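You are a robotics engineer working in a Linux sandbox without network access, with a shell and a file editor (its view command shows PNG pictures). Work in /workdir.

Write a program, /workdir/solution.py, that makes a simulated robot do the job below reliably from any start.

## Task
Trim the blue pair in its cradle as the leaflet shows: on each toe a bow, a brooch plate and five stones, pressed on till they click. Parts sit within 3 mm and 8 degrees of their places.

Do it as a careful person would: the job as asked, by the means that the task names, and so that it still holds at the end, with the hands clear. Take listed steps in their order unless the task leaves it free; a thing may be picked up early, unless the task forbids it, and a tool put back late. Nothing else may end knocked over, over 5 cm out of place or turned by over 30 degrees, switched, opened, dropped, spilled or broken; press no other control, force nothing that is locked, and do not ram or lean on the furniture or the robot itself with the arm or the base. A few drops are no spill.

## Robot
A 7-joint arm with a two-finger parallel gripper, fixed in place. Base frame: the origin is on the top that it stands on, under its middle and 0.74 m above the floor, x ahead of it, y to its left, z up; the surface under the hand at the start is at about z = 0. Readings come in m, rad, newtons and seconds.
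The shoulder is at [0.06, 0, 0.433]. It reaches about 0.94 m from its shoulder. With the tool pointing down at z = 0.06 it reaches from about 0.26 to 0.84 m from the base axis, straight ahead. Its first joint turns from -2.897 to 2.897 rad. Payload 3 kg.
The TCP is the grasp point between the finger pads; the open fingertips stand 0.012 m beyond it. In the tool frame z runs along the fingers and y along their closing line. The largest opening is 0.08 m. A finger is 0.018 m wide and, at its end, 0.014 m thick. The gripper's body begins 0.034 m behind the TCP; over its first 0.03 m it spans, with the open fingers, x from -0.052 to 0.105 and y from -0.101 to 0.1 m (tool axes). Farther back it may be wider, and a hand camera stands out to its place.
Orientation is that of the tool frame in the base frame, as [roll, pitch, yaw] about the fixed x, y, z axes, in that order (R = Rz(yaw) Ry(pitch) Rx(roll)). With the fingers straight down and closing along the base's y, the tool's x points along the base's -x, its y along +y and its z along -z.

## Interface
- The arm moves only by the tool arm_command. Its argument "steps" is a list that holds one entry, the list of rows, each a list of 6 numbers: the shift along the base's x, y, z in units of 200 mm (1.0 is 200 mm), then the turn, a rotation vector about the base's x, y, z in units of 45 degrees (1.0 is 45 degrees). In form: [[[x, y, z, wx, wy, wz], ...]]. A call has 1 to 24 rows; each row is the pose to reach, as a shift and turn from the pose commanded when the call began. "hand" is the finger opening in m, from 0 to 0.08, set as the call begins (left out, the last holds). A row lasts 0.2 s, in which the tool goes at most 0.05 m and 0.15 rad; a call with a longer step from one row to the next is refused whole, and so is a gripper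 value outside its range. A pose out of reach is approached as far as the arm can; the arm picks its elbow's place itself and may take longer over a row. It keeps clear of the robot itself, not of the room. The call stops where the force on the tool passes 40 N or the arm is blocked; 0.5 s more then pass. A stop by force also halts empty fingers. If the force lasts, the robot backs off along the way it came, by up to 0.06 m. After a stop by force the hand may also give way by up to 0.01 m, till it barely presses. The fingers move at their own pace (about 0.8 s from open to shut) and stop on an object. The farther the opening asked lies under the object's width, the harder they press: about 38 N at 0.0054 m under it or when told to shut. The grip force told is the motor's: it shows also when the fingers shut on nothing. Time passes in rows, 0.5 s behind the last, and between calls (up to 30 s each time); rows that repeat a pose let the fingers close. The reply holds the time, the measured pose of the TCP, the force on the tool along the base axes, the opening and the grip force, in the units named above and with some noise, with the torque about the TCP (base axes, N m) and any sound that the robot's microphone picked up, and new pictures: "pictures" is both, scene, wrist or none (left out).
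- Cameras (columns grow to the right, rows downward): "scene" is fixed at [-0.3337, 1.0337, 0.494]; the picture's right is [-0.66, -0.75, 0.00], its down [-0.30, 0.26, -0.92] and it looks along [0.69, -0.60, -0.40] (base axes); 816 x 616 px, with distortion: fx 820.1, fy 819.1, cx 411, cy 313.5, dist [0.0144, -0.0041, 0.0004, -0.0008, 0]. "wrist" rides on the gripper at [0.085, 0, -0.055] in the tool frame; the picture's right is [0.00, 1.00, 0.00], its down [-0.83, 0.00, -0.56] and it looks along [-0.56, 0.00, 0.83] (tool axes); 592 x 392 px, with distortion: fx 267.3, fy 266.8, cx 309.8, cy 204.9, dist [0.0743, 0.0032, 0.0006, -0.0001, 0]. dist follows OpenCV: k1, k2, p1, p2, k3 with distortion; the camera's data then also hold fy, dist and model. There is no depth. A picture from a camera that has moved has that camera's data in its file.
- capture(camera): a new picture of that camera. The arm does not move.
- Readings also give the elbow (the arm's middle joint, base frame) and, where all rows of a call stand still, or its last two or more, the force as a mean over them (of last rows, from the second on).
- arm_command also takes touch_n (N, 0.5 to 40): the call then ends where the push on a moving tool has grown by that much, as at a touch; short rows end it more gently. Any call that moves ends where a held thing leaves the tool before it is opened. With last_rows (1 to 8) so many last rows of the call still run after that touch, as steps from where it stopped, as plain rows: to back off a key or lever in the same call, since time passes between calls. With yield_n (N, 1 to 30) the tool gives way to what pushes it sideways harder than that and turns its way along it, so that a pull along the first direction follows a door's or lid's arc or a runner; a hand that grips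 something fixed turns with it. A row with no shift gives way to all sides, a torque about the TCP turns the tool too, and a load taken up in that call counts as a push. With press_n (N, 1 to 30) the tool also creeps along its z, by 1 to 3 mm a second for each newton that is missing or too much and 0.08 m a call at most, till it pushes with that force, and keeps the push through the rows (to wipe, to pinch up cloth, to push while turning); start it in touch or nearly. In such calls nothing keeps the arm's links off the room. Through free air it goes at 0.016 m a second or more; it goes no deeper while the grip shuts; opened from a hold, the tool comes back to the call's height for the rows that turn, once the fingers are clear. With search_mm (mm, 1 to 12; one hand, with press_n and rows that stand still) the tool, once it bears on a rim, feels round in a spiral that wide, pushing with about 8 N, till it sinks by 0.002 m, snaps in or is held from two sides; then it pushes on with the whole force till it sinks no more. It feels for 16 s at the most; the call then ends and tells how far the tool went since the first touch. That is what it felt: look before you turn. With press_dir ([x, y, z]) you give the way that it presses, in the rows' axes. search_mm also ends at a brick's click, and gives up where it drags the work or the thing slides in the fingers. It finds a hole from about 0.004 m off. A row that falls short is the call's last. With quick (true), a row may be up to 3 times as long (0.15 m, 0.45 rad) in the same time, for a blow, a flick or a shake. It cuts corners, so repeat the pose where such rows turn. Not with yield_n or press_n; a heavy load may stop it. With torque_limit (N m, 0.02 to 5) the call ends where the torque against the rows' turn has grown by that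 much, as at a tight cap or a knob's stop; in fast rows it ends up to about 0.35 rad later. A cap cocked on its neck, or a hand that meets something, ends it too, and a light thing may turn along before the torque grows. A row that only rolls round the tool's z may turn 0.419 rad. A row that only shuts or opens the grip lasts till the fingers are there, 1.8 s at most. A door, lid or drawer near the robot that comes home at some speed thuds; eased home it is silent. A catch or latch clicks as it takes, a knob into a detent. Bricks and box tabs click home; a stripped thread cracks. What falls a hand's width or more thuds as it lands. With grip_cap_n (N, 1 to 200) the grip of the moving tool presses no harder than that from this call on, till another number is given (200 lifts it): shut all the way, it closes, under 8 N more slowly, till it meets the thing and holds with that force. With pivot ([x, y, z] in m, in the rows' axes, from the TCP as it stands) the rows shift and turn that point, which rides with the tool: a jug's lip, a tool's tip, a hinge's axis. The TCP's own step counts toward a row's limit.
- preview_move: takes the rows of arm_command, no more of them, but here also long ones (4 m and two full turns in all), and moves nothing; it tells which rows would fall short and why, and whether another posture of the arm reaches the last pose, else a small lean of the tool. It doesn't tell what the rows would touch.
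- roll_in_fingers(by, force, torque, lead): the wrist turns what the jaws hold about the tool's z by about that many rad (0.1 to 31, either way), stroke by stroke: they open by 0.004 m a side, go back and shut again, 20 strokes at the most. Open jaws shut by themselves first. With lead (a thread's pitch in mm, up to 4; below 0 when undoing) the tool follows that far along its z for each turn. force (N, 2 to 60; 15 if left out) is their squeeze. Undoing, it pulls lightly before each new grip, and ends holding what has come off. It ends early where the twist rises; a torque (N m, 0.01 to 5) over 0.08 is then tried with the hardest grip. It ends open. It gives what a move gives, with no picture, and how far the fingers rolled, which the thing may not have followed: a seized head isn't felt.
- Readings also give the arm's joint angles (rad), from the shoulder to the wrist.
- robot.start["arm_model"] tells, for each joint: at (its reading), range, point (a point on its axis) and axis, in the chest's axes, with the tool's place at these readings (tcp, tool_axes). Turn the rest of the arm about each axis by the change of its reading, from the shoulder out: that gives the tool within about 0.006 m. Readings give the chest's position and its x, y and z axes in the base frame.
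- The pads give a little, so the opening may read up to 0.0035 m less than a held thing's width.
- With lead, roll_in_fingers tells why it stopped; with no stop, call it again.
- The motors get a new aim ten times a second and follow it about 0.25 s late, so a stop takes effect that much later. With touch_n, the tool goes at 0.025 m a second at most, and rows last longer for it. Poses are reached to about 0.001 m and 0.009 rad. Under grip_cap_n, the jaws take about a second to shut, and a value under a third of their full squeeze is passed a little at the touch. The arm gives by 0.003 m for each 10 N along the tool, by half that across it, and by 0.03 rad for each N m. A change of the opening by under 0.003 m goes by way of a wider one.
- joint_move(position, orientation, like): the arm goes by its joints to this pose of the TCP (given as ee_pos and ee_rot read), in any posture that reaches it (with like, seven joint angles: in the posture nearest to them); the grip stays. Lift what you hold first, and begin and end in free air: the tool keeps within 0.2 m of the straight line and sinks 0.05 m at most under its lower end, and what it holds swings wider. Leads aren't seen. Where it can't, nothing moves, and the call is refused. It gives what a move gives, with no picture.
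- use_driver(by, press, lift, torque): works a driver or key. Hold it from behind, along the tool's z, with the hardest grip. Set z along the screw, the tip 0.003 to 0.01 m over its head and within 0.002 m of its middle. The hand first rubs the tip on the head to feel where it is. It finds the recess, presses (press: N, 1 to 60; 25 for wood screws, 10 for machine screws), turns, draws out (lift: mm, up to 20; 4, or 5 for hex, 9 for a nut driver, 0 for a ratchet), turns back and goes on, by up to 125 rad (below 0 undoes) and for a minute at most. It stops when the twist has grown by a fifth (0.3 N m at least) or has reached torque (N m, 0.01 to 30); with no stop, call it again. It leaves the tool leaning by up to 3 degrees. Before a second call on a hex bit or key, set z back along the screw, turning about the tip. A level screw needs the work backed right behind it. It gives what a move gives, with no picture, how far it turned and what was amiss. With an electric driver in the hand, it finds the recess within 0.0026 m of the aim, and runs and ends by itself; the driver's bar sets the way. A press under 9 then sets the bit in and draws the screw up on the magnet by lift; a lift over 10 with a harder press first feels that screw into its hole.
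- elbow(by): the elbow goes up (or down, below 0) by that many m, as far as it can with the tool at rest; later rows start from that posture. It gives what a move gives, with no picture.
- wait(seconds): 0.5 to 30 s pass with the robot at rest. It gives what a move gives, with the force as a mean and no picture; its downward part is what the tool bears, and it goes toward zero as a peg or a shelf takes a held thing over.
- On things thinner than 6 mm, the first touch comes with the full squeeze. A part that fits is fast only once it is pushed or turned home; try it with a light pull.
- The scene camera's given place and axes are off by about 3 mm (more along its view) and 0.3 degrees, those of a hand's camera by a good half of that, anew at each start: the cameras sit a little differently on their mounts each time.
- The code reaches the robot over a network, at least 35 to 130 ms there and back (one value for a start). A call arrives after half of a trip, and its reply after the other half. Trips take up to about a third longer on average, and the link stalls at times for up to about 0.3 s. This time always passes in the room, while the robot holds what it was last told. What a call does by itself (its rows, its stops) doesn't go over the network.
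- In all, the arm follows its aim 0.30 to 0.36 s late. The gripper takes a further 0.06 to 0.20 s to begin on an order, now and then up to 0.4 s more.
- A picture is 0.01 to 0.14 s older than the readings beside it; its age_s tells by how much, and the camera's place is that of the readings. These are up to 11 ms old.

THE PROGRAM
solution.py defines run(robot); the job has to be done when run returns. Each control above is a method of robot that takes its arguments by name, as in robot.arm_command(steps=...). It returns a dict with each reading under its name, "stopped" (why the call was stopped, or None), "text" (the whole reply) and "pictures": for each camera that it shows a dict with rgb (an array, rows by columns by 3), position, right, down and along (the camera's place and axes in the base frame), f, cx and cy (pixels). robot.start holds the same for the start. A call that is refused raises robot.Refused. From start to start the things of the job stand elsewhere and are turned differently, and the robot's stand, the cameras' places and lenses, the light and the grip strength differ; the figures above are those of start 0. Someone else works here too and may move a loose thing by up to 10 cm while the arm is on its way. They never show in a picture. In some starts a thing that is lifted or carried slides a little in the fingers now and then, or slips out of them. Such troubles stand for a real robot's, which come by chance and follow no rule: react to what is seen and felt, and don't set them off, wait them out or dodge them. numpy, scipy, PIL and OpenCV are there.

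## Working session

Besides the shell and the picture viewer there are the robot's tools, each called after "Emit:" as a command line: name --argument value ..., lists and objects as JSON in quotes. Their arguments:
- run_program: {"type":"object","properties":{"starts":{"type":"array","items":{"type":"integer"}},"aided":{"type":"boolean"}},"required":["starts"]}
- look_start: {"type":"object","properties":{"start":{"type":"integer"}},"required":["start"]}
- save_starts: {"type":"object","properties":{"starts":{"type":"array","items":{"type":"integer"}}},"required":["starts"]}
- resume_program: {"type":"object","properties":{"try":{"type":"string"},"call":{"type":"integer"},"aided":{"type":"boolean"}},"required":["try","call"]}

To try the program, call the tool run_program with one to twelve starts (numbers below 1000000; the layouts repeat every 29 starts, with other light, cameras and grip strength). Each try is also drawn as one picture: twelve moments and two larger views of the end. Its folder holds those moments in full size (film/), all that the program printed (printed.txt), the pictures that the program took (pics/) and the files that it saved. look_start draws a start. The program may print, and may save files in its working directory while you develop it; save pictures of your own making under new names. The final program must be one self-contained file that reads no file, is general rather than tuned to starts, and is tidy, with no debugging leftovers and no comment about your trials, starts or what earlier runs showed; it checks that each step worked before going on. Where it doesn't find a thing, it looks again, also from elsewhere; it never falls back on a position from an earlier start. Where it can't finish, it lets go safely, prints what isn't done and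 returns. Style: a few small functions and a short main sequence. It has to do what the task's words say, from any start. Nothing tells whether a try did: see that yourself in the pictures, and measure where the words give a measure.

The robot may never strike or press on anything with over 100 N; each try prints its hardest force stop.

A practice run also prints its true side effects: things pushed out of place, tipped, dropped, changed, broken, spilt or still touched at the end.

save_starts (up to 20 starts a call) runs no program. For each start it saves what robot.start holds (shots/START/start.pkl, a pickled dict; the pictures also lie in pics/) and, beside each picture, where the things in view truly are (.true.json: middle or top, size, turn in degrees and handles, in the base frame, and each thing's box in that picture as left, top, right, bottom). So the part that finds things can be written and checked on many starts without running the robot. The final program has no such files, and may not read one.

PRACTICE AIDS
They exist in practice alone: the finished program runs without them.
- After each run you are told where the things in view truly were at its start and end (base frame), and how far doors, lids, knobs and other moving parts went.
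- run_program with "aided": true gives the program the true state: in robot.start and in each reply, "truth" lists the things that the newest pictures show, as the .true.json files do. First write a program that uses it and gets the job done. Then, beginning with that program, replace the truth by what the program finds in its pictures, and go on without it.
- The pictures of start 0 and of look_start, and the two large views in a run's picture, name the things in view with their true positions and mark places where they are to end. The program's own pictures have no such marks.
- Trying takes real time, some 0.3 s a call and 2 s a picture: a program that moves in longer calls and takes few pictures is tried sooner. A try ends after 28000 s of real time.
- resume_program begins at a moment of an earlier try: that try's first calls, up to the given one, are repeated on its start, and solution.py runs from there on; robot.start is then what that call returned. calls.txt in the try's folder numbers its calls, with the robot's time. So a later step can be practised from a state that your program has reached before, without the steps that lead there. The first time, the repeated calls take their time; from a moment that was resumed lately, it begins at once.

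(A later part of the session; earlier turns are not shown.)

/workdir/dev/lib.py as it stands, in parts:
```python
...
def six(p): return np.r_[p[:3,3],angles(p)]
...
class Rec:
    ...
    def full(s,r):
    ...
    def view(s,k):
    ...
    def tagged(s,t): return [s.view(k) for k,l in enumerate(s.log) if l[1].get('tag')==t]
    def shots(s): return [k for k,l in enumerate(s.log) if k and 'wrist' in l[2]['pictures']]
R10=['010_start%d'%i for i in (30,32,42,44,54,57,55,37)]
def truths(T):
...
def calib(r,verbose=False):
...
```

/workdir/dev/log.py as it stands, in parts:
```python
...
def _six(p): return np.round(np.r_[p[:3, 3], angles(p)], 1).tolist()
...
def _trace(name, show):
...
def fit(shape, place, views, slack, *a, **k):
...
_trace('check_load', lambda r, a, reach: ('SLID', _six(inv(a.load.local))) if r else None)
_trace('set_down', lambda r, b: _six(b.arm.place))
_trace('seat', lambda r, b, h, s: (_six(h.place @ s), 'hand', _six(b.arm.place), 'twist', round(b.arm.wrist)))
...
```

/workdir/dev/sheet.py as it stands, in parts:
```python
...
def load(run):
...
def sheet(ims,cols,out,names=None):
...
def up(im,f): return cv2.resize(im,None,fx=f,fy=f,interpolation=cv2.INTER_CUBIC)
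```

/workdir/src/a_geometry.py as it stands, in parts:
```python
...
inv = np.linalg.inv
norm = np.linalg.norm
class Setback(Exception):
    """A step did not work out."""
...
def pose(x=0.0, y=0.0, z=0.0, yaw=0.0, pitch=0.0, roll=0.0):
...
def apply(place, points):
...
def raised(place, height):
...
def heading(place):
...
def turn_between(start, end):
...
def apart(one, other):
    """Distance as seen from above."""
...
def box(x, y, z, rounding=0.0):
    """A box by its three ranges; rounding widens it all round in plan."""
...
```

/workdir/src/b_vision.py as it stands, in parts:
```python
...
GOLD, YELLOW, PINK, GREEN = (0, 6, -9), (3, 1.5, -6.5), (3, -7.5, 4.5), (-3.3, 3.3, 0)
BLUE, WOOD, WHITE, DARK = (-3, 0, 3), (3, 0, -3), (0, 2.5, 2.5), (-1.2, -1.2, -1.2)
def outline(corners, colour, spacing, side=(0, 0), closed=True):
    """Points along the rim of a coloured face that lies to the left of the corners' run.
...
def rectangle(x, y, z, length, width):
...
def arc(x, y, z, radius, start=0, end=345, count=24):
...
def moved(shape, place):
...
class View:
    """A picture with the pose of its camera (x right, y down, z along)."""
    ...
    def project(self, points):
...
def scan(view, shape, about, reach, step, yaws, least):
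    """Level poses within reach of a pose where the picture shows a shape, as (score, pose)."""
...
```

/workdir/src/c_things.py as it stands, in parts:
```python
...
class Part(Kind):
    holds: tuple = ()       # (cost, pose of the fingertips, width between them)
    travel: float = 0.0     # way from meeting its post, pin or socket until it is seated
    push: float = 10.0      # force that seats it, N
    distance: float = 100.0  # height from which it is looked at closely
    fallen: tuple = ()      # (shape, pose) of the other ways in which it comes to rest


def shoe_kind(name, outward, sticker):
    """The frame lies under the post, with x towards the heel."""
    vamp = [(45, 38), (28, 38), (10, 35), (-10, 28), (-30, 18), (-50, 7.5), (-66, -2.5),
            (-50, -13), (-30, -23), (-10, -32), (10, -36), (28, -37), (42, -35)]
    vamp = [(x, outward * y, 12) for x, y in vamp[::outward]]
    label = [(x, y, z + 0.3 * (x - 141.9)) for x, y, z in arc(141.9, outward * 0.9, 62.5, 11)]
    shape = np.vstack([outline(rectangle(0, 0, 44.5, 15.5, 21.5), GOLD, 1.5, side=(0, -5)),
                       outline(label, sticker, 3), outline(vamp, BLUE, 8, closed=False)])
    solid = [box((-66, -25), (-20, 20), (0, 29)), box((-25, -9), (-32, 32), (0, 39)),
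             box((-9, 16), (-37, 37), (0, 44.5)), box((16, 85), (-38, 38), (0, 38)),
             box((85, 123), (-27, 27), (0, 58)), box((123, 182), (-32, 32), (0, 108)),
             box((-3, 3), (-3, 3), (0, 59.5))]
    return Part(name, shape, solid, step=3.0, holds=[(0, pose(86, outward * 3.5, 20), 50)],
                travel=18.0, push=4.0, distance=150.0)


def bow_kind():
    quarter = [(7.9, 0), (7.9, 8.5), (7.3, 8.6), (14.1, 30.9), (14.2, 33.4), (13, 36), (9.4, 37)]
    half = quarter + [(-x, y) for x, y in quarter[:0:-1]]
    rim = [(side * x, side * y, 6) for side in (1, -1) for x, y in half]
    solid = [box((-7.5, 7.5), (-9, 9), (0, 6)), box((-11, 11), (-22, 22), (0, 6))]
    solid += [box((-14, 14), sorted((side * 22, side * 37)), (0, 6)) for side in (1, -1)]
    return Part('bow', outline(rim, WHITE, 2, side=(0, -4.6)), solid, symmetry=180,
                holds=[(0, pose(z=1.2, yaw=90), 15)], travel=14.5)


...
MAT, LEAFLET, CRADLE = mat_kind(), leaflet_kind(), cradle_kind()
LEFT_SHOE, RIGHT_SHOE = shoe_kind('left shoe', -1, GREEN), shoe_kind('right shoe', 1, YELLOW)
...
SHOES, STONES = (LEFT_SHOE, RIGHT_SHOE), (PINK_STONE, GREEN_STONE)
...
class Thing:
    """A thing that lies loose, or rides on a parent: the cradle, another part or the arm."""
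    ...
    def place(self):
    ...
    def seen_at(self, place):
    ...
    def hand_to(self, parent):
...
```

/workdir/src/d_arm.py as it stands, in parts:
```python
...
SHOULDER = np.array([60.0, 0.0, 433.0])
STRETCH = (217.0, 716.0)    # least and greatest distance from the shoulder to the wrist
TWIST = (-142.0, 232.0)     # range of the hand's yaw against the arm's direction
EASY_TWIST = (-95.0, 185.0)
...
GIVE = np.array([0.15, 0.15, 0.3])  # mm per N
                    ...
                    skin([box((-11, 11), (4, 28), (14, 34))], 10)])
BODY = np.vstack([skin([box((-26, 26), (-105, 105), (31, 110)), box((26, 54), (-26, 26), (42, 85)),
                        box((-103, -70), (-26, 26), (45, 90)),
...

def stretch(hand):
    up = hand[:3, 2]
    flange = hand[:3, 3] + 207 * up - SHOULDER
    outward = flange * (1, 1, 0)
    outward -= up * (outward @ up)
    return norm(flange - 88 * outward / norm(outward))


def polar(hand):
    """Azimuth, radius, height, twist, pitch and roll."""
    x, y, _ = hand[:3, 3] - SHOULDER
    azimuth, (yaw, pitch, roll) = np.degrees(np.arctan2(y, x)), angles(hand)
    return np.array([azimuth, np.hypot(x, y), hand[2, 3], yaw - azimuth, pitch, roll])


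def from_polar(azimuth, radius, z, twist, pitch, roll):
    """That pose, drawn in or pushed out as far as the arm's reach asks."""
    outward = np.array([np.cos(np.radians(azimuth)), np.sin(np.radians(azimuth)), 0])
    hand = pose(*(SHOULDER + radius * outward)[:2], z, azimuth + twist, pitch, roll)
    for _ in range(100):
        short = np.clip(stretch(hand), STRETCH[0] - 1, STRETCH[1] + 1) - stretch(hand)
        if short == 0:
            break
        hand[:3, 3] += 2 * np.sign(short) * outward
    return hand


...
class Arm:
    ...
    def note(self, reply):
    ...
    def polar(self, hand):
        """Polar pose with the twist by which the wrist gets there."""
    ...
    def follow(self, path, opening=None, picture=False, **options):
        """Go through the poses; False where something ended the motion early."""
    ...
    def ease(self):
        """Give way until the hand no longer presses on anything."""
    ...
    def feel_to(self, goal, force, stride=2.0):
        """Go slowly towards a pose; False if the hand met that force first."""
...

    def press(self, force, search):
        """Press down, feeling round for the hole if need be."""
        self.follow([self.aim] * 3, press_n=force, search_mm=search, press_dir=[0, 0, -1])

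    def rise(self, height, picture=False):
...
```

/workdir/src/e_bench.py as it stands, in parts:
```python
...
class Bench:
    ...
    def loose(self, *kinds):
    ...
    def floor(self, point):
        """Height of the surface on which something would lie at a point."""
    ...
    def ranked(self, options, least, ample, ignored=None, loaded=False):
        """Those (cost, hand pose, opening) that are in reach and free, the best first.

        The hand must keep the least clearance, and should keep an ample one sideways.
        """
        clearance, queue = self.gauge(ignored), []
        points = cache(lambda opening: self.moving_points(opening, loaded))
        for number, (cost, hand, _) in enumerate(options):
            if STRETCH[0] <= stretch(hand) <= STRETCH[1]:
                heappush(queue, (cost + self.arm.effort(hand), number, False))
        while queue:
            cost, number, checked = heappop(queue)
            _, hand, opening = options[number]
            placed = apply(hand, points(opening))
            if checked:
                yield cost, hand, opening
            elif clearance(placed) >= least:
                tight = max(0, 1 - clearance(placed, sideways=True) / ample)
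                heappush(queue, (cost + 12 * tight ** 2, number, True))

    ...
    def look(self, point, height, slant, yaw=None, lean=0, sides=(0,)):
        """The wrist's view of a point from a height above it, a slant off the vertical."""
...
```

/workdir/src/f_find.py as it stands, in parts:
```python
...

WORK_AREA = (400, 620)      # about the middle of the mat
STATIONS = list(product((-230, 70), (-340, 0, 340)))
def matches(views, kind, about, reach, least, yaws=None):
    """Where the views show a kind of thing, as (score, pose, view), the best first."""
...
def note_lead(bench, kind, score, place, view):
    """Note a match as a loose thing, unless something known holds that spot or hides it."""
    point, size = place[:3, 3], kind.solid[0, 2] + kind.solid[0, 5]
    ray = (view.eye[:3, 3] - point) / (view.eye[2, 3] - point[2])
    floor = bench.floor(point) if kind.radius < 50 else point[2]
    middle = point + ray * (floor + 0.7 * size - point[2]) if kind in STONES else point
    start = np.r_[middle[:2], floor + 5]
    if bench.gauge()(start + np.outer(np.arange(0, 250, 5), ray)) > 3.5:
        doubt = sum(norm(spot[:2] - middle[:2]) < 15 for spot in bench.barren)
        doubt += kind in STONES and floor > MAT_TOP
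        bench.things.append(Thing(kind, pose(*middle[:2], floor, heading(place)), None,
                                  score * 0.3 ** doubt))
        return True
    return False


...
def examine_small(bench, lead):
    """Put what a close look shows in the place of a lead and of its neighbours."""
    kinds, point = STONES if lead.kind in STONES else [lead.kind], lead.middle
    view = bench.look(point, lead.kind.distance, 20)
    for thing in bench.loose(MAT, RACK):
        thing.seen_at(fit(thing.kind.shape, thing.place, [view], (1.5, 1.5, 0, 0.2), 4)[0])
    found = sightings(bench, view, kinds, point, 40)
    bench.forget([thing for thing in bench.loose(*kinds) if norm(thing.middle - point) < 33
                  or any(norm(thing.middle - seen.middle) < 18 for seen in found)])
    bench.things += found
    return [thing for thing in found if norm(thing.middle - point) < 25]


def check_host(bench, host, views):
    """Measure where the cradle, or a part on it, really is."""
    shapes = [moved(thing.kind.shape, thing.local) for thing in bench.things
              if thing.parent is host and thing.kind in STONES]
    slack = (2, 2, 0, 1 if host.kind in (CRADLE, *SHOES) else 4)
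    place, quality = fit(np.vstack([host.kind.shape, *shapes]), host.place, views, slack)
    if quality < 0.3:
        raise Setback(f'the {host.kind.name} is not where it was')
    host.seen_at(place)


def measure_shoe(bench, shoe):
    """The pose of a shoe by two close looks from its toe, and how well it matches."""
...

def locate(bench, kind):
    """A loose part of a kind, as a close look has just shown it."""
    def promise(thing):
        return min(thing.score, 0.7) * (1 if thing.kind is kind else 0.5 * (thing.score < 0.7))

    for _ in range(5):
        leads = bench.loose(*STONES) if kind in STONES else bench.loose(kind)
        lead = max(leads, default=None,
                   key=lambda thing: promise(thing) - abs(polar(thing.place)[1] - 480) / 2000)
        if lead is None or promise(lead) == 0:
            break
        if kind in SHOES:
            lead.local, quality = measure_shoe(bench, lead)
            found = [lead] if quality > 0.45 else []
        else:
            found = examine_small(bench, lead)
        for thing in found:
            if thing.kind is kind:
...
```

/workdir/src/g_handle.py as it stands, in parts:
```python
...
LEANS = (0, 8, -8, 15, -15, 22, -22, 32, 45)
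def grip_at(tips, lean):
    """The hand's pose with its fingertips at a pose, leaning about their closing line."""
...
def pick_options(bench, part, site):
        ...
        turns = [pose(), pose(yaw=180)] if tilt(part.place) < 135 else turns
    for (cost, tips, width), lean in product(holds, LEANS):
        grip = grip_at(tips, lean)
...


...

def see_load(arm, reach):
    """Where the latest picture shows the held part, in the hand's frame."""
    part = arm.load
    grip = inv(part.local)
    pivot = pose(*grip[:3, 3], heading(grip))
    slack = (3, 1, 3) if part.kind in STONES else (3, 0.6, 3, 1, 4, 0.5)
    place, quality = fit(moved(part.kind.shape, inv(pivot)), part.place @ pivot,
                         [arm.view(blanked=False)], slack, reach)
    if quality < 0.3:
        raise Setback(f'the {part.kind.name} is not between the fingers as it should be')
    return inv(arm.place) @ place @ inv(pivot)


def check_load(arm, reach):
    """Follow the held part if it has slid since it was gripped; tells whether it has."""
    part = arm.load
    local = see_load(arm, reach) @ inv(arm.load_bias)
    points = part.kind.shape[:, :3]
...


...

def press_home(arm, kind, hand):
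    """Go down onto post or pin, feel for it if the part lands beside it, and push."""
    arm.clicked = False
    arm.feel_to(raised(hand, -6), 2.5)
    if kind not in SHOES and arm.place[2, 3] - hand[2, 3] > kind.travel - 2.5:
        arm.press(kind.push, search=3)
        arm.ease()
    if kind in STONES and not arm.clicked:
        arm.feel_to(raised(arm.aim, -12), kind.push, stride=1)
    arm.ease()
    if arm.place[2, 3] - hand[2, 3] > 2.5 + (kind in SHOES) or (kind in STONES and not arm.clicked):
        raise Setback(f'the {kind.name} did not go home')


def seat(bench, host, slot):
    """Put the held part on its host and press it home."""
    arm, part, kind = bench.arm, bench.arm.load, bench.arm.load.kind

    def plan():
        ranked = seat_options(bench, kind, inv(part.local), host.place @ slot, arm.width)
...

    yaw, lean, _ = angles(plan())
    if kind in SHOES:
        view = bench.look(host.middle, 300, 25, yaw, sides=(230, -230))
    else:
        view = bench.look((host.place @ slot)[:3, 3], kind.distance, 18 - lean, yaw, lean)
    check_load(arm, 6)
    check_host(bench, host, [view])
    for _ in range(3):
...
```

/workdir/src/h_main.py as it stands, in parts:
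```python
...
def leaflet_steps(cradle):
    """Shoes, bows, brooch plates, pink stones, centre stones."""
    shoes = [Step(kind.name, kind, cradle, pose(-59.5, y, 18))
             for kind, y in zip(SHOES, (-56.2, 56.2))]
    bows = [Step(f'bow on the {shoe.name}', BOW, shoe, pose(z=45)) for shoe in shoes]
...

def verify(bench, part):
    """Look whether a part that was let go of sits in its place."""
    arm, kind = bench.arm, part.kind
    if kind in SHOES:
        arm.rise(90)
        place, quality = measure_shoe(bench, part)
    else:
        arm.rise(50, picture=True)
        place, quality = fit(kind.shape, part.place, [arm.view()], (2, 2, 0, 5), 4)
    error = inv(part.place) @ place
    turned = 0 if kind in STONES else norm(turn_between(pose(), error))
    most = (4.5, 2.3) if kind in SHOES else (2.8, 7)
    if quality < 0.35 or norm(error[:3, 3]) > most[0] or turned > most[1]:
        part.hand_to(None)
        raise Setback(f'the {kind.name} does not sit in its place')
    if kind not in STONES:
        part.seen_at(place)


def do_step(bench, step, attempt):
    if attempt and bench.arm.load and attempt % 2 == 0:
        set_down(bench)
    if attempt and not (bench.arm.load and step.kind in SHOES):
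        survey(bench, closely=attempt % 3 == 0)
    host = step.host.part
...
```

View /workdir/v/a.png

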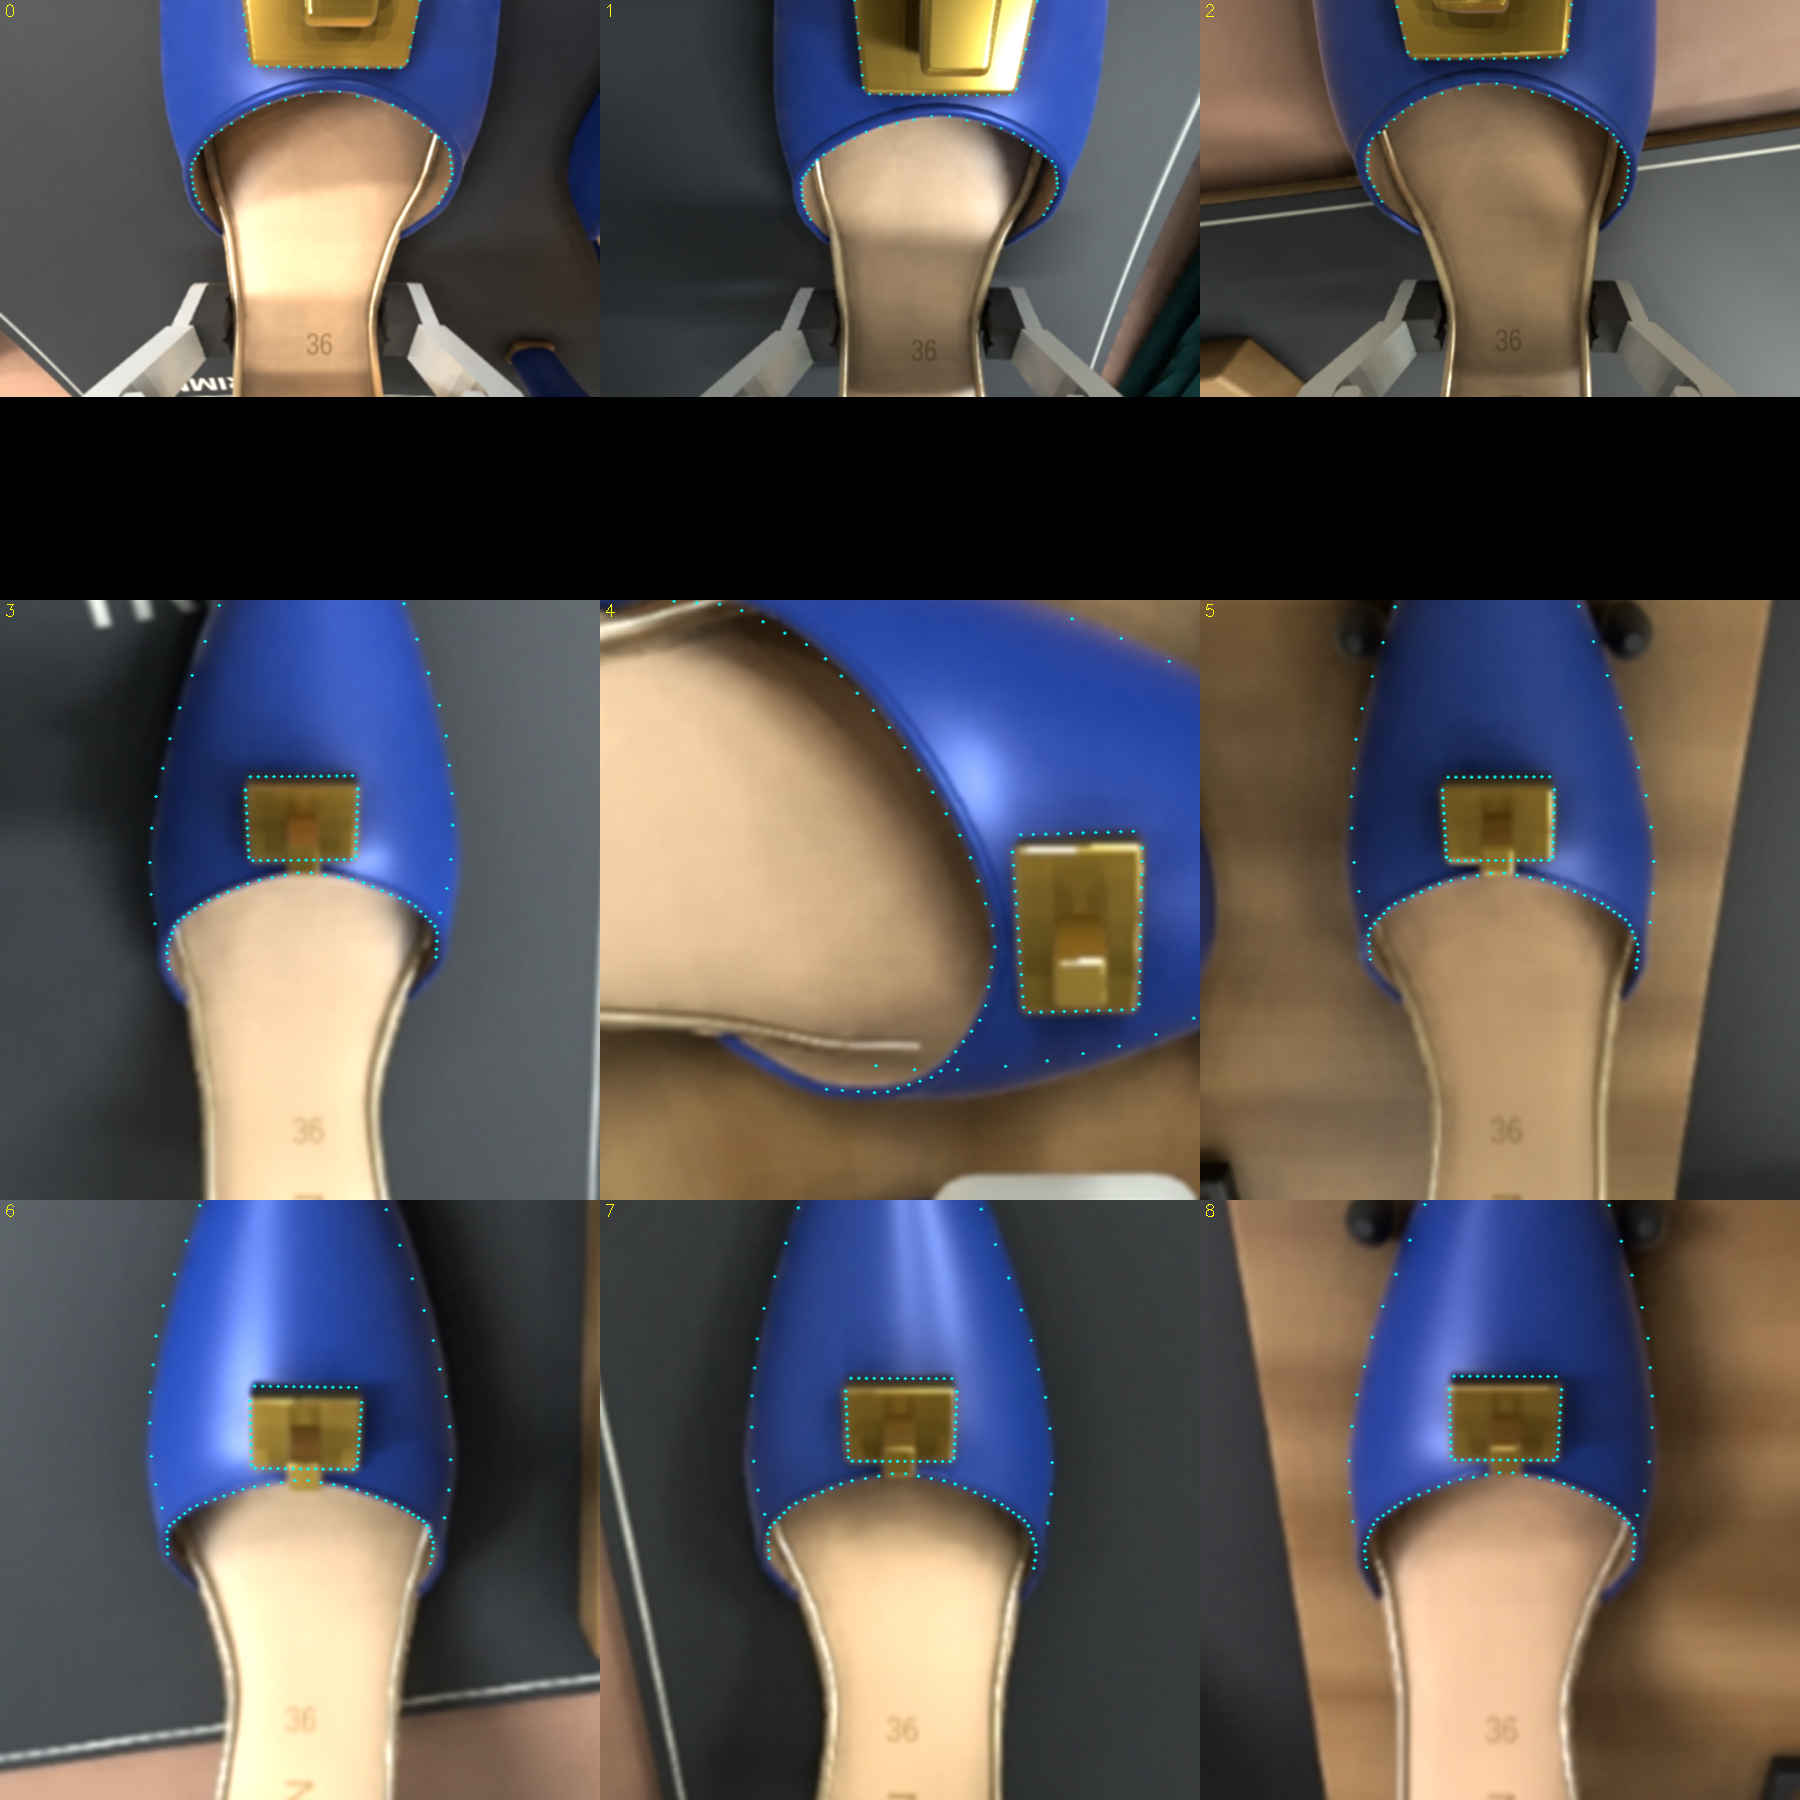

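```bash
cd /workdir && cat > dev/u7.py <<'E'
exec(open('/workdir/dev/lib.py').read())
def wire(v,P,boxes,f):
    im=np.ascontiguousarray(np.clip(up(v.rgb,f)*1.5,0,255).astype(np.uint8))
    for b in boxes:
        c=np.array(list(product((-1,1),repeat=3)))*b[3:6]+b[:3]; u=((v.project(apply(P,c))+0.5)*f).astype(int)
        for i in range(8):
            for j in (1,2,4):
                if not i&j: cv2.line(im,tuple(u[i]),tuple(u[i|j]),(0,255,255),1)
    return im
r=Rec('015_start29'); ims=[]
B=[box((85,112),(-26,26),(0,56)),box((112,140),(-30,30),(0,76)),box((140,165),(-29,29),(0,94)),box((165,182),(-23,23),(0,108))]
cands=[]
for k in r.shots():
    if k<175: continue
    v=r.view(k); fits=r.log[k][1].get('fits')
    if not fits: continue
    v.eye=fits[-1][5]
    for P in (pose(315,265,27,1),pose(315,376,27,1)):
        e=apply(inv(P),v.eye[:3,3]); u=v.project(apply(P,np.array([[150,0,80.]])))[0]
        if 40<u[0]<550 and 40<u[1]<330: cands.append((abs(e[1])/abs(e[2]-80),k,v,P,u))
cands.sort(key=lambda c:-c[0])
for c,k,v,P,u in cands[:3]:
    im=cv2.copyMakeBorder(wire(v,P,B,3),*(330,)*4,0); x,y=(u*3).astype(int); ims.append(im[y:y+660,x:x+660])
for s in (7,0):
    st=pickle.load(open(f'shots/{s}/start.pkl','rb')); v=View(st['pictures']['scene']); TT=truths(json.load(open(f'shots/{s}/pics/000_scene.true.json'))['things'])
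    P=[t for t in TT if t.kind is RIGHT_SHOE][0].place; u=v.project(apply(P,np.array([[120,0,60.]])))[0]
    im=cv2.copyMakeBorder(wire(v,P,B,5),*(330,)*4,0); x,y=(u*5).astype(int); ims.append(im[y:y+660,x:x+660])
sheet(ims,3,'v/a.png',range(len(ims)))
C=np.array([[50.4,-34.0,20.7],[41.2,-33.7,23.7],[30.2,-29.5,30.2],[20.8,-21.5,37.7],[13.4,-10.3,42.4],[10.6,0.4,43.8],[13.4,11.7,42.8],[22.3,24.4,36.7],[33.4,31.9,28.6],[45.3,33.2,24.2]])
for run in R10:
    r=Rec(run); TT=calib(r); vs=r.tagged('over')[-2:]; c=[t for t in TT if t.kind is CRADLE][0]; out=[]
    for kind in SHOES:
        t=[t for t in TT if t.kind is kind][0]; S0=kind.shape; th=outline(C if kind is LEFT_SHOE else (C*(1,-1,1))[::-1],BLUE,3,closed=False)
        for S in (S0,np.vstack([S0[np.abs(S0[:,6:9]-BLUE).sum(1)>1e-3],th])):
            m=sorted([x for v in vs for x in scan(v,S,pose(*c.place[:2,3],9,45*round(polar(c.place)[0]/45)*0),(620,620),3,kind.yaws,0.3)],key=lambda x:-x[0])
            good=[x[0] for x in m if apart(x[1],t.place)<12]; other=[x[0] for x in m if min(apart(x[1],u.place) for u in TT if u.kind in SHOES)>40]; wrong=[x[0] for x in m if 12<apart(x[1],t.place) and min(apart(x[1],u.place) for u in TT if u.kind in SHOES)<12]
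            out.append('%.2f/%.2f/%.2f'%tuple(max(a,default=0) for a in (good,wrong,other)))
    print(run,out,flush=True)
E
timeout 570 python3 dev/u7.py
```

```text
010_start30 ['0.78/0.62/0.56', '0.90/0.54/0.57', '0.82/0.69/0.66', '0.74/0.79/0.58']
010_start32 ['0.79/0.73/0.50', '0.91/0.70/0.54', '0.95/0.67/0.61', '0.92/0.76/0.66']
010_start42 ['0.68/0.68/0.51', '0.78/0.65/0.52', '0.86/0.64/0.56', '0.87/0.65/0.58']
010_start44 ['0.74/0.00/0.56', '0.86/0.00/0.55', '0.91/0.00/0.58', '0.91/0.00/0.56']
010_start54 ['0.54/0.71/0.49', '0.66/0.69/0.58', '0.95/0.00/0.59', '0.92/0.55/0.53']
010_start57 ['0.73/0.57/0.57', '0.84/0.63/0.52', '0.75/0.66/0.57', '0.82/0.69/0.59']
010_start55 ['0.77/0.63/0.51', '0.83/0.72/0.53', '0.79/0.70/0.66', '0.95/0.70/0.68']
010_start37 ['0.73/0.64/0.57', '0.91/0.70/0.53', '0.88/0.62/0.61', '0.90/0.80/0.53']
```

View /workdir/v/a.png

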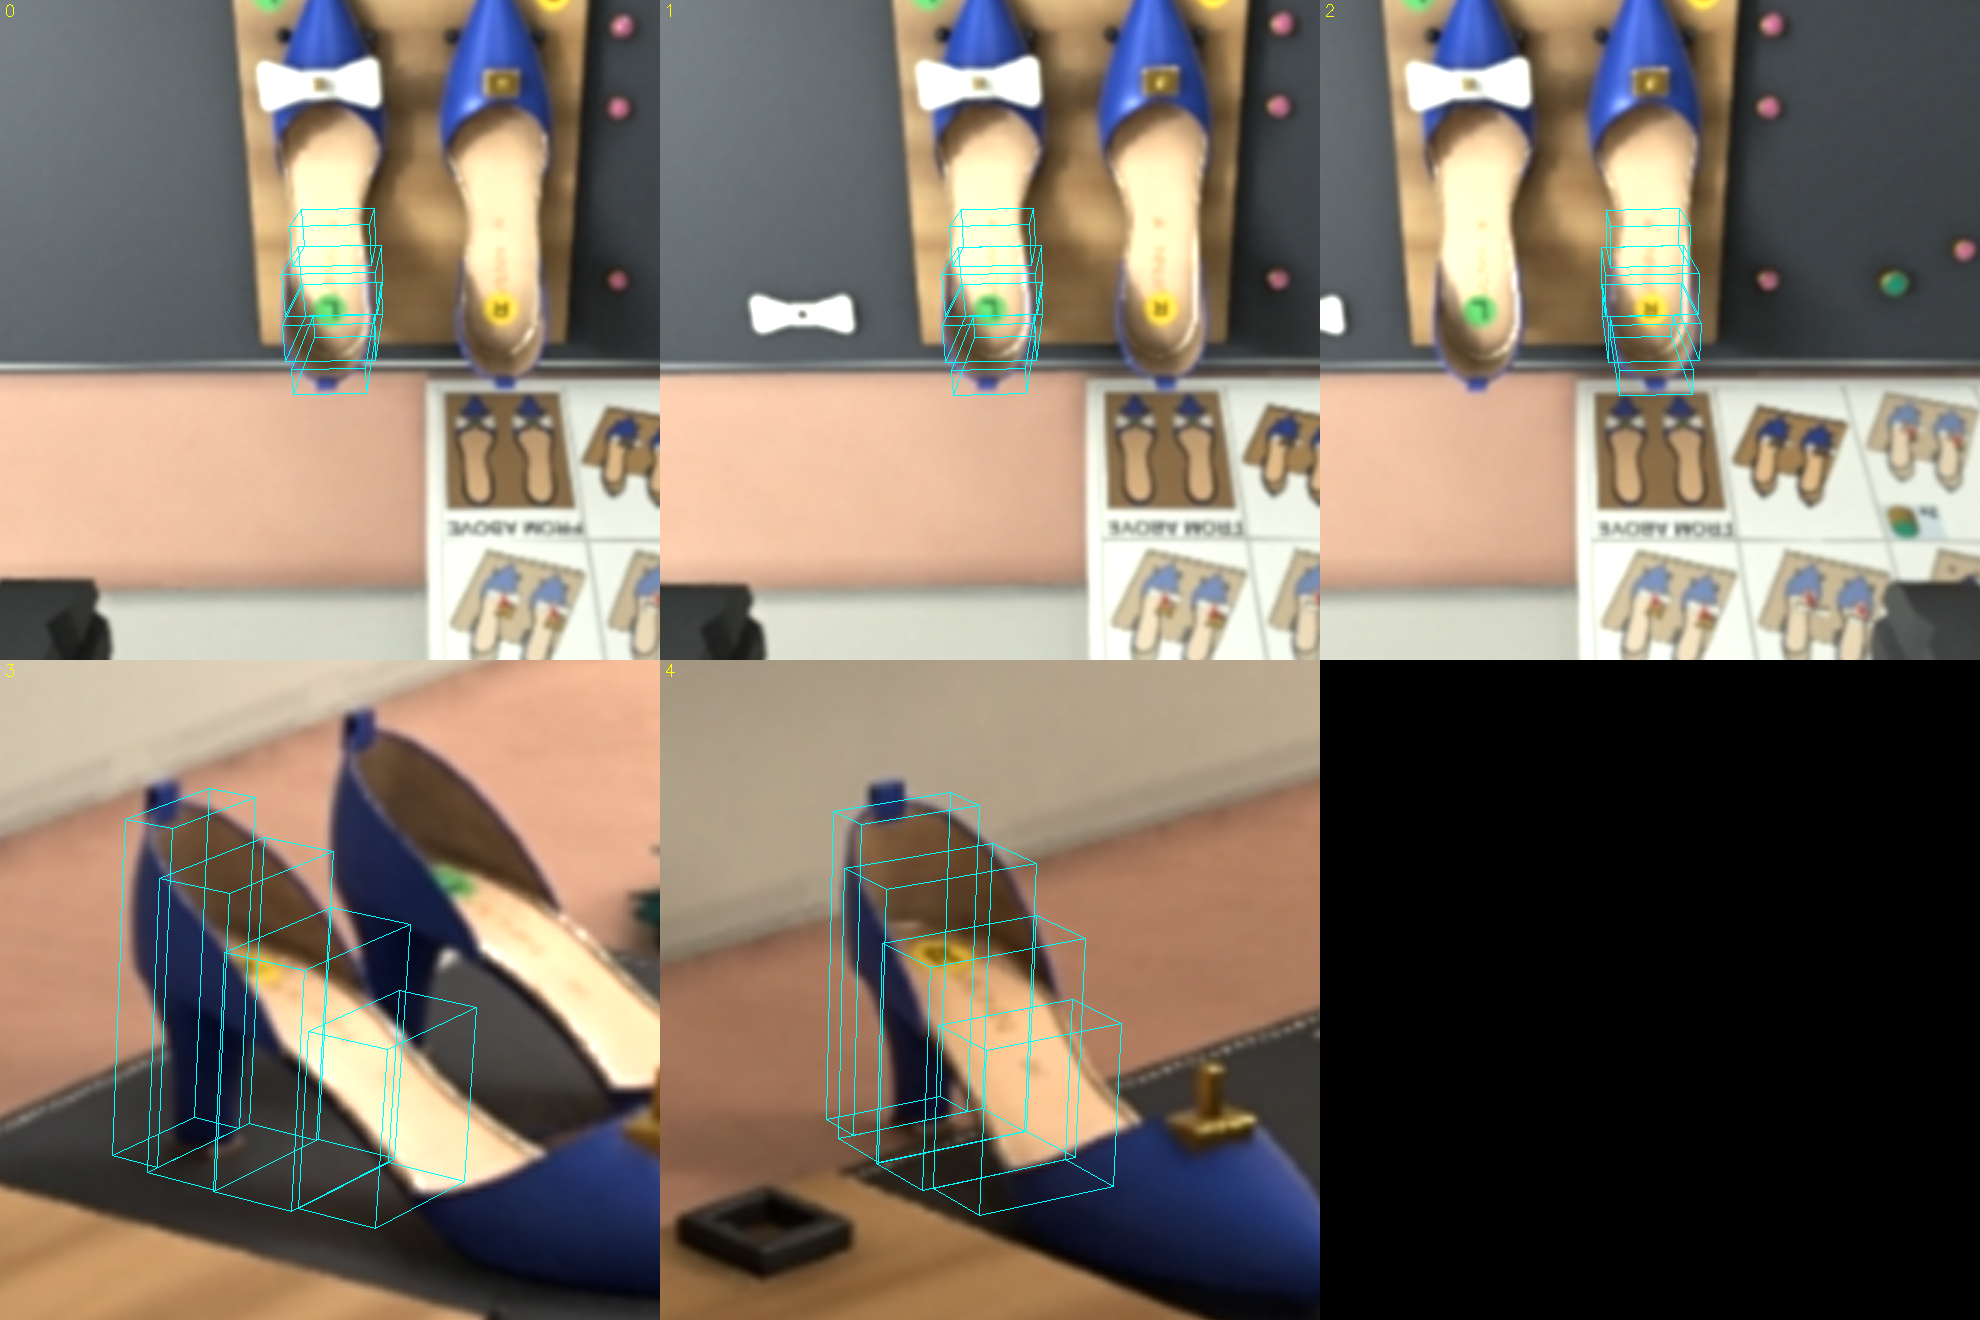

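```bash
cd /workdir && python3 - <<'E'
def sub(f,a,b):
    s=open(f).read(); assert s.count(a)==1,(f,a,s.count(a)); open(f,'w').write(s.replace(a,b))
def swap(f,start,end,new):
    s=open(f).read(); a=s.index(start); b=s.index(end,a+1) if end else len(s); open(f,'w').write(s[:a]+new+s[b:])
C,D,B,F,G,H=['src/'+n for n in ('c_things.py','d_arm.py','e_bench.py','f_find.py','g_handle.py','h_main.py')]
swap(C,'def shoe_kind','def bow_kind','''def shoe_kind(name, outward, sticker):
    """The frame lies under the post, with x towards the heel."""
    throat = [(45.3, -33.2, 24.2), (33.4, -31.9, 28.6), (22.3, -24.4, 36.7), (13.4, -11.7, 42.8),
              (10.6, -0.4, 43.8), (13.4, 10.3, 42.4), (20.8, 21.5, 37.7), (30.2, 29.5, 30.2),
              (41.2, 33.7, 23.7), (50.4, 34, 20.7)]
    throat = [(x, outward * y, z) for x, y, z in throat[::outward]]
    label = [(x, y, z + 0.3 * (x - 141.9)) for x, y, z in arc(141.9, outward * 0.9, 62.5, 11)]
    shape = np.vstack([outline(rectangle(0, 0, 44.5, 15.5, 21.5), GOLD, 2.4, side=(0, -5)),
                       outline(label, sticker, 3), outline(throat, BLUE, 4, closed=False)])
    profile = ((-66, -25, 22, 29), (-25, -9, 32, 39), (-9, 16, 37, 44.5), (16, 85, 38, 40),
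               (85, 112, 28, 56), (112, 140, 30, 78), (140, 165, 29, 98), (165, 183, 23, 116))
    solid = [box((start, end), (-side, side), (0, top)) for start, end, side, top in profile]
    holds = [(cost, pose(x, outward * 3.3, z, -0.8 * outward), 50)
             for cost, x, z in ((0, 86, 20), (4, 88, 26))]
    return Part(name, shape, solid + [box((-3, 3), (-3, 3), (0, 59.5))], step=3.0, holds=holds,
                travel=18.0, distance=150.0)


''')
sub(H,'''pose(-59.5, y, 18))
             for kind, y in zip(SHOES, (-56.2, 56.2))]''','''pose(-59.5, y, 18))
             for kind, y in zip(SHOES, (-57.5, 57.5))]''')
sub(D,'''box((-26, 26), (-105, 105), (31, 110)), box((26, 54), (-26, 26), (42, 85)),''','''box((-23, 23), (-102, 102), (33, 110)), box((23, 53), (-26, 26), (43, 85)),''')
swap(D,'def stretch(hand)','def polar(hand)','''def wrist_point(hand):
    """Where the wrist's axes cross, measured from the shoulder."""
    up = hand[:3, 2]
    flange = hand[:3, 3] + 207 * up - SHOULDER
    outward = flange * (1, 1, 0)
    outward -= up * (outward @ up)
    return flange - 88 * outward / norm(outward)


def overreach(hand):
    """1 where a pose is too far for the arm, -1 where it is too near, else 0."""
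    wrist = wrist_point(hand)
    stretch = norm(wrist)
    if not STRETCH[0] <= stretch <= STRETCH[1]:
        return np.sign(stretch - STRETCH[0])
    corner = np.arccos((stretch ** 2 + FOREARM ** 2 - UPPER_ARM ** 2) / (2 * stretch * FOREARM))
    forearm = np.degrees(np.arccos(wrist[2] / stretch) + corner) + 12.1
    lean = np.degrees(np.arcsin(hand[:2, 2] @ wrist[:2] / norm(wrist[:2])))
    return -1 if 180 + lean - forearm < LEAST_BEND else 0


''')
sub(D,'''    for _ in range(100):
        short = np.clip(stretch(hand), STRETCH[0] - 1, STRETCH[1] + 1) - stretch(hand)
        if short == 0:
            break
        hand[:3, 3] += 2 * np.sign(short) * outward
    return hand''','''    for _ in range(100):
        excess = overreach(hand)
        if not excess:
            break
        hand[:3, 3] -= 2 * excess * outward
    return hand''')
sub(D,'''TWIST = (-142''','''UPPER_ARM, FOREARM = 326.6, 392.8
LEAST_BEND = -27.0          # of the hand against the forearm
TWIST = (-142''')
sub(B,"if STRETCH[0] <= stretch(hand) <= STRETCH[1]:","if not overreach(hand):")
sub(D,'''    def press(self, force, search):
        """Press down, feeling round for the hole if need be."""
        self.follow([self.aim] * 3, press_n=force, search_mm=search, press_dir=[0, 0, -1])
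''','''    def press(self, force, **search):
        self.follow([self.aim] * 6, press_n=force, press_dir=[0, 0, -1], **search)
''')
swap(G,'def press_home','def seat(','''def press_home(arm, kind, hand):
    """Go down onto post or pin, feel round for it if the part bears beside it, and push."""
    def proud():
        return arm.place[2, 3] - hand[2, 3] + GIVE[2] * min(0, -arm.reply['wrist_force'][2]) * 0

    arm.clicked = False
    arm.feel_to(raised(hand, -6), 2.5)
    if proud() > 1.5 or kind in STONES:
        arm.press(5)
    if proud() > kind.travel - 2.5 and kind not in SHOES:
        arm.press(kind.push, search_mm=3)
    if kind in STONES and not arm.clicked:
        arm.press(kind.push)
    arm.ease()
    if proud() > 2.5 or (kind in STONES and not arm.clicked):
        raise Setback(f'the {kind.name} did not go home')


'''.replace(" + GIVE[2] * min(0, -arm.reply['wrist_force'][2]) * 0",""))
sub(G,"product(holds, LEANS):","product(holds, LEANS[:1] if kind in SHOES else LEANS):")
swap(G,'def see_load','def check_load','''def see_load(arm, reach):
    """How the held part sits in the hand's frame by the latest picture."""
    part = arm.load
    seeming = part.place @ arm.load_bias
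    grip = inv(seeming) @ arm.place
    pivot = pose(*grip[:3, 3], heading(grip))
    slack = (3, 1, 3) if part.kind in STONES else (3, 1, 3, 1, 4, 0.5)
    place, quality = fit(moved(part.kind.shape, inv(pivot)), seeming @ pivot,
                         [arm.view(blanked=False)], slack, reach)
    if quality < 0.3:
        raise Setback(f'the {part.kind.name} is not between the fingers as it should be')
    return inv(arm.place) @ place @ inv(pivot) @ inv(arm.load_bias)


''')
sub(G,"local = see_load(arm, reach) @ inv(arm.load_bias)","local = see_load(arm, reach)")
sub(G,"check_host(bench, host, [view])","check_host(bench, host, [view], unsure=2 * (kind in SHOES))")
swap(F,'def check_host','def locate(','''def check_host(bench, host, views, unsure=0):
    """Measure where the cradle, or a part on it, is; shifts that the views leave unsure don't count."""
    shapes = [moved(thing.kind.shape, thing.local) for thing in bench.things
              if thing.parent is host and thing.kind in STONES]
    slack = (2, 2, 0, 1 if host.kind in (CRADLE, *SHOES) else 4)
    place, quality = fit(np.vstack([host.kind.shape, *shapes]), host.place, views, slack, 4)
    if quality < 0.3:
        raise Setback(f'the {host.kind.name} is not where it was')
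    if apart(place, host.place) >= unsure:
        host.seen_at(place)


def shoe_views(bench, place):
    return [bench.look(apply(place, (55, 0, 45)), 150, slant, heading(place)) for slant in (22, 38)]


def fit_shoe(views, kind, place):
    found = matches(views, kind, place, (25, 25), 0.4, yaws=range(-16, 17, 2))
    place = fit(kind.shape, found[0][1] if found else place, views, (4, 4, 4, 3, 3, 2), 6)[0]
    return fit(kind.shape, place, views, (2, 2, 2, 2, 2, 2))


def examine_shoe(bench, lead):
    """Put what a close look shows in the place of a lead: which shoe it is and how it stands."""
    views = shoe_views(bench, lead.place)
    fits = {kind: fit_shoe(views, kind, lead.place) for kind in SHOES}
    kind = max(SHOES, key=lambda kind: fits[kind][1] + 0.05 * (kind is lead.kind))
    place, quality = fits[kind]
    if quality < 0.5:
        return []
    for other in bench.loose(kind):
        other.kind = lead.kind
    floors = {bench.floor(apply(place, (x, y, 0))) for x, y in ((0, -25), (0, 25), (158, 0))}
    level = fit(kind.shape, pose(*place[:2, 3], max(floors), heading(place)), views, (3, 3, 0, 2), 5)
    lead.kind, lead.local = kind, level[0] if len(floors) == 1 and level[1] > quality - 0.15 else place
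    return [lead]


''')
sub(F,'''        if kind in SHOES:
            lead.local, quality = measure_shoe(bench, lead)
            found = [lead] if quality > 0.45 else []
        else:
            found = examine_small(bench, lead)
''','''        found = examine_shoe(bench, lead) if kind in SHOES else examine_small(bench, lead)
''')
sub(F,'''    floor = bench.floor(point) if kind.radius < 50 else point[2]
    middle = point + ray * (floor + 0.7 * size - point[2]) if kind in STONES else point
''','''    floor = bench.floor(point)
    middle = point + ray * (floor + 0.7 * size * (kind in STONES) - point[2])
''')
swap(H,'def verify','def do_step','''def verify(bench, part):
    """Look whether a part that was let go of sits in its place."""
    arm, kind = bench.arm, part.kind
    if kind in SHOES:
        arm.rise(90)
        views = shoe_views(bench, part.place)
        place, quality = fit_shoe(views, kind, part.place)
    else:
        arm.rise(50, picture=True)
        views = [arm.view()]
        place, quality = fit(kind.shape, part.place, views, (2, 2, 0, 5), 4)
    if kind in SHOES or (quality > 0.35 and apart(place, part.place) > 1.5):
        check_host(bench, part.parent, views)
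    error = inv(part.place) @ place
    turned = 0 if kind in STONES else norm(turn_between(pose(), error))
    most = (4.5, 2.3) if kind in SHOES else (2.8, 7)
    if quality < 0.35 or norm(error[:3, 3]) > most[0] or turned > most[1]:
        part.hand_to(None)
        raise Setback(f'the {kind.name} does not sit in its place')
    if kind not in STONES:
        part.seen_at(place)


''')
sub(C,"    distance: float = 100.0  # height from which it is looked at closely\n","")
sub(C,"travel=18.0, distance=150.0)","travel=18.0)")
sub(F,"lead.kind.distance","CLOSE"); sub(G,"kind.distance","CLOSE")
sub(F,"WORK_AREA = (400, 620) ","CLOSE = 100                 # height from which small parts are looked at\nWORK_AREA = (400, 620) ")
sub('dev/log.py',"_trace('set_down'","_trace('verify', lambda r, b, p: _six(p.local))\n_trace('set_down'")
E
sh dev/b.sh dev/log.py
cat > dev/u8.py <<'E'
exec(open('/workdir/dev/lib.py').read())
# reach model against logged joint angles; held-shoe fit repeatability
for run,ks in (('016_start36',(74,77,79)),('016_start29',(56,59,60))):
    r=Rec(run)
    for k in ks:
        r.arm.note(r.full(r.log[k][2])); h=r.arm.place; w=wrist_point(h); s=norm(w)
        f=np.degrees(np.arccos(w[2]/s)+np.arccos((s*s+FOREARM**2-UPPER_ARM**2)/(2*s*FOREARM)))+12.1; lean=np.degrees(np.arcsin(h[:2,2]@w[:2]/norm(w[:2])))
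        print(k,round(s),round(180+lean-f,1),np.degrees(r.log[k][2]['joint angles'][5]).round(1),overreach(h))
for run,ks,kind in (('016_start33',(31,34,36,46,48),LEFT_SHOE),('016_start29',(35,39,41),LEFT_SHOE),('016_start30',(33,38,40),LEFT_SHOE),('016_start30',(104,109,112,122,125),RIGHT_SHOE),('016_start30',(155,159,162,172,175),RIGHT_SHOE)):
    r=Rec(run); a=r.arm
    for k in ks:
        v=r.view(k); a.mount=inv(v.hand)@r.log[k][1]['fits'][0][5]; a.reply=r.full(r.log[k][2])
        if k==ks[0]:
            a.load=Thing(kind,inv(grip_at(kind.holds[0][1],0)),a); a.load_bias=pose(); a.load_bias=inv(a.load.local)@see_load(a,4); print(run,'bias',six(a.load_bias))
        else: print('  ',k,six(inv(a.load.local)@see_load(a,6)))
E
python3 dev/u8.py
```

```text
74 259 35.8 35.7 0
77 215 -29.3 -29.7 -1.0
79 222 -32.3 -32.4 -1
56 317 10.2 10.4 0
59 469 43.4 45.0 0
60 482 38.9 40.7 0
016_start33 bias [-0.4  0.1  0.2 -0.2  0.9 -0.3]
   34 [-2.2  1.1  2.8  0.2  2.2  1.3]
   36 [-2.3  1.1  2.9  0.2  2.3  1.3]
   46 [-2.2  1.1  3.1  0.2  2.2  1.4]
   48 [-2.3  1.2  3.1  0.2  2.3  1.4]
016_start29 bias [ 0.1  0.1  1.6  0.1  1.3 -0.1]
   39 [-0.1 -0.2  0.2 -0.   0.2 -0. ]
   41 [-0.3 -0.2  0.3 -0.1  0.3 -0. ]
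016_start30 bias [ 0.4  0.2 -2.5 -0.2 -0.6 -0.3]
   38 [-0.4  0.2  0.3 -0.1  0.4  0. ]
   40 [-0.2  0.3  0.1 -0.2  0.1 -0. ]
016_start30 bias [ 0.1  0.8  1.3 -0.5  0.9 -0.4]
   109 [ 0.1 -0.2 -0.1  0.1 -0.1 -0.2]
   112 [ 0.1 -0.3 -0.2  0.1 -0.1 -0.3]
   122 [-1.6 -0.4  3.3 -0.   2.4 -0.7]
   125 [-1.3 -0.4  3.  -0.1  2.1 -0.7]
016_start30 bias [-0.7  0.6  0.9 -0.   1.   0.1]
   159 [ 0.1 -0.1 -0.   0.  -0.1  0. ]
   162 [ 0.1 -0.2 -0.   0.1 -0.   0. ]
   172 [-1.2 -0.7  3.5 -0.   2.2 -0.7]
   175 [-1.1 -0.8  3.4  0.   2.  -0.8]
```

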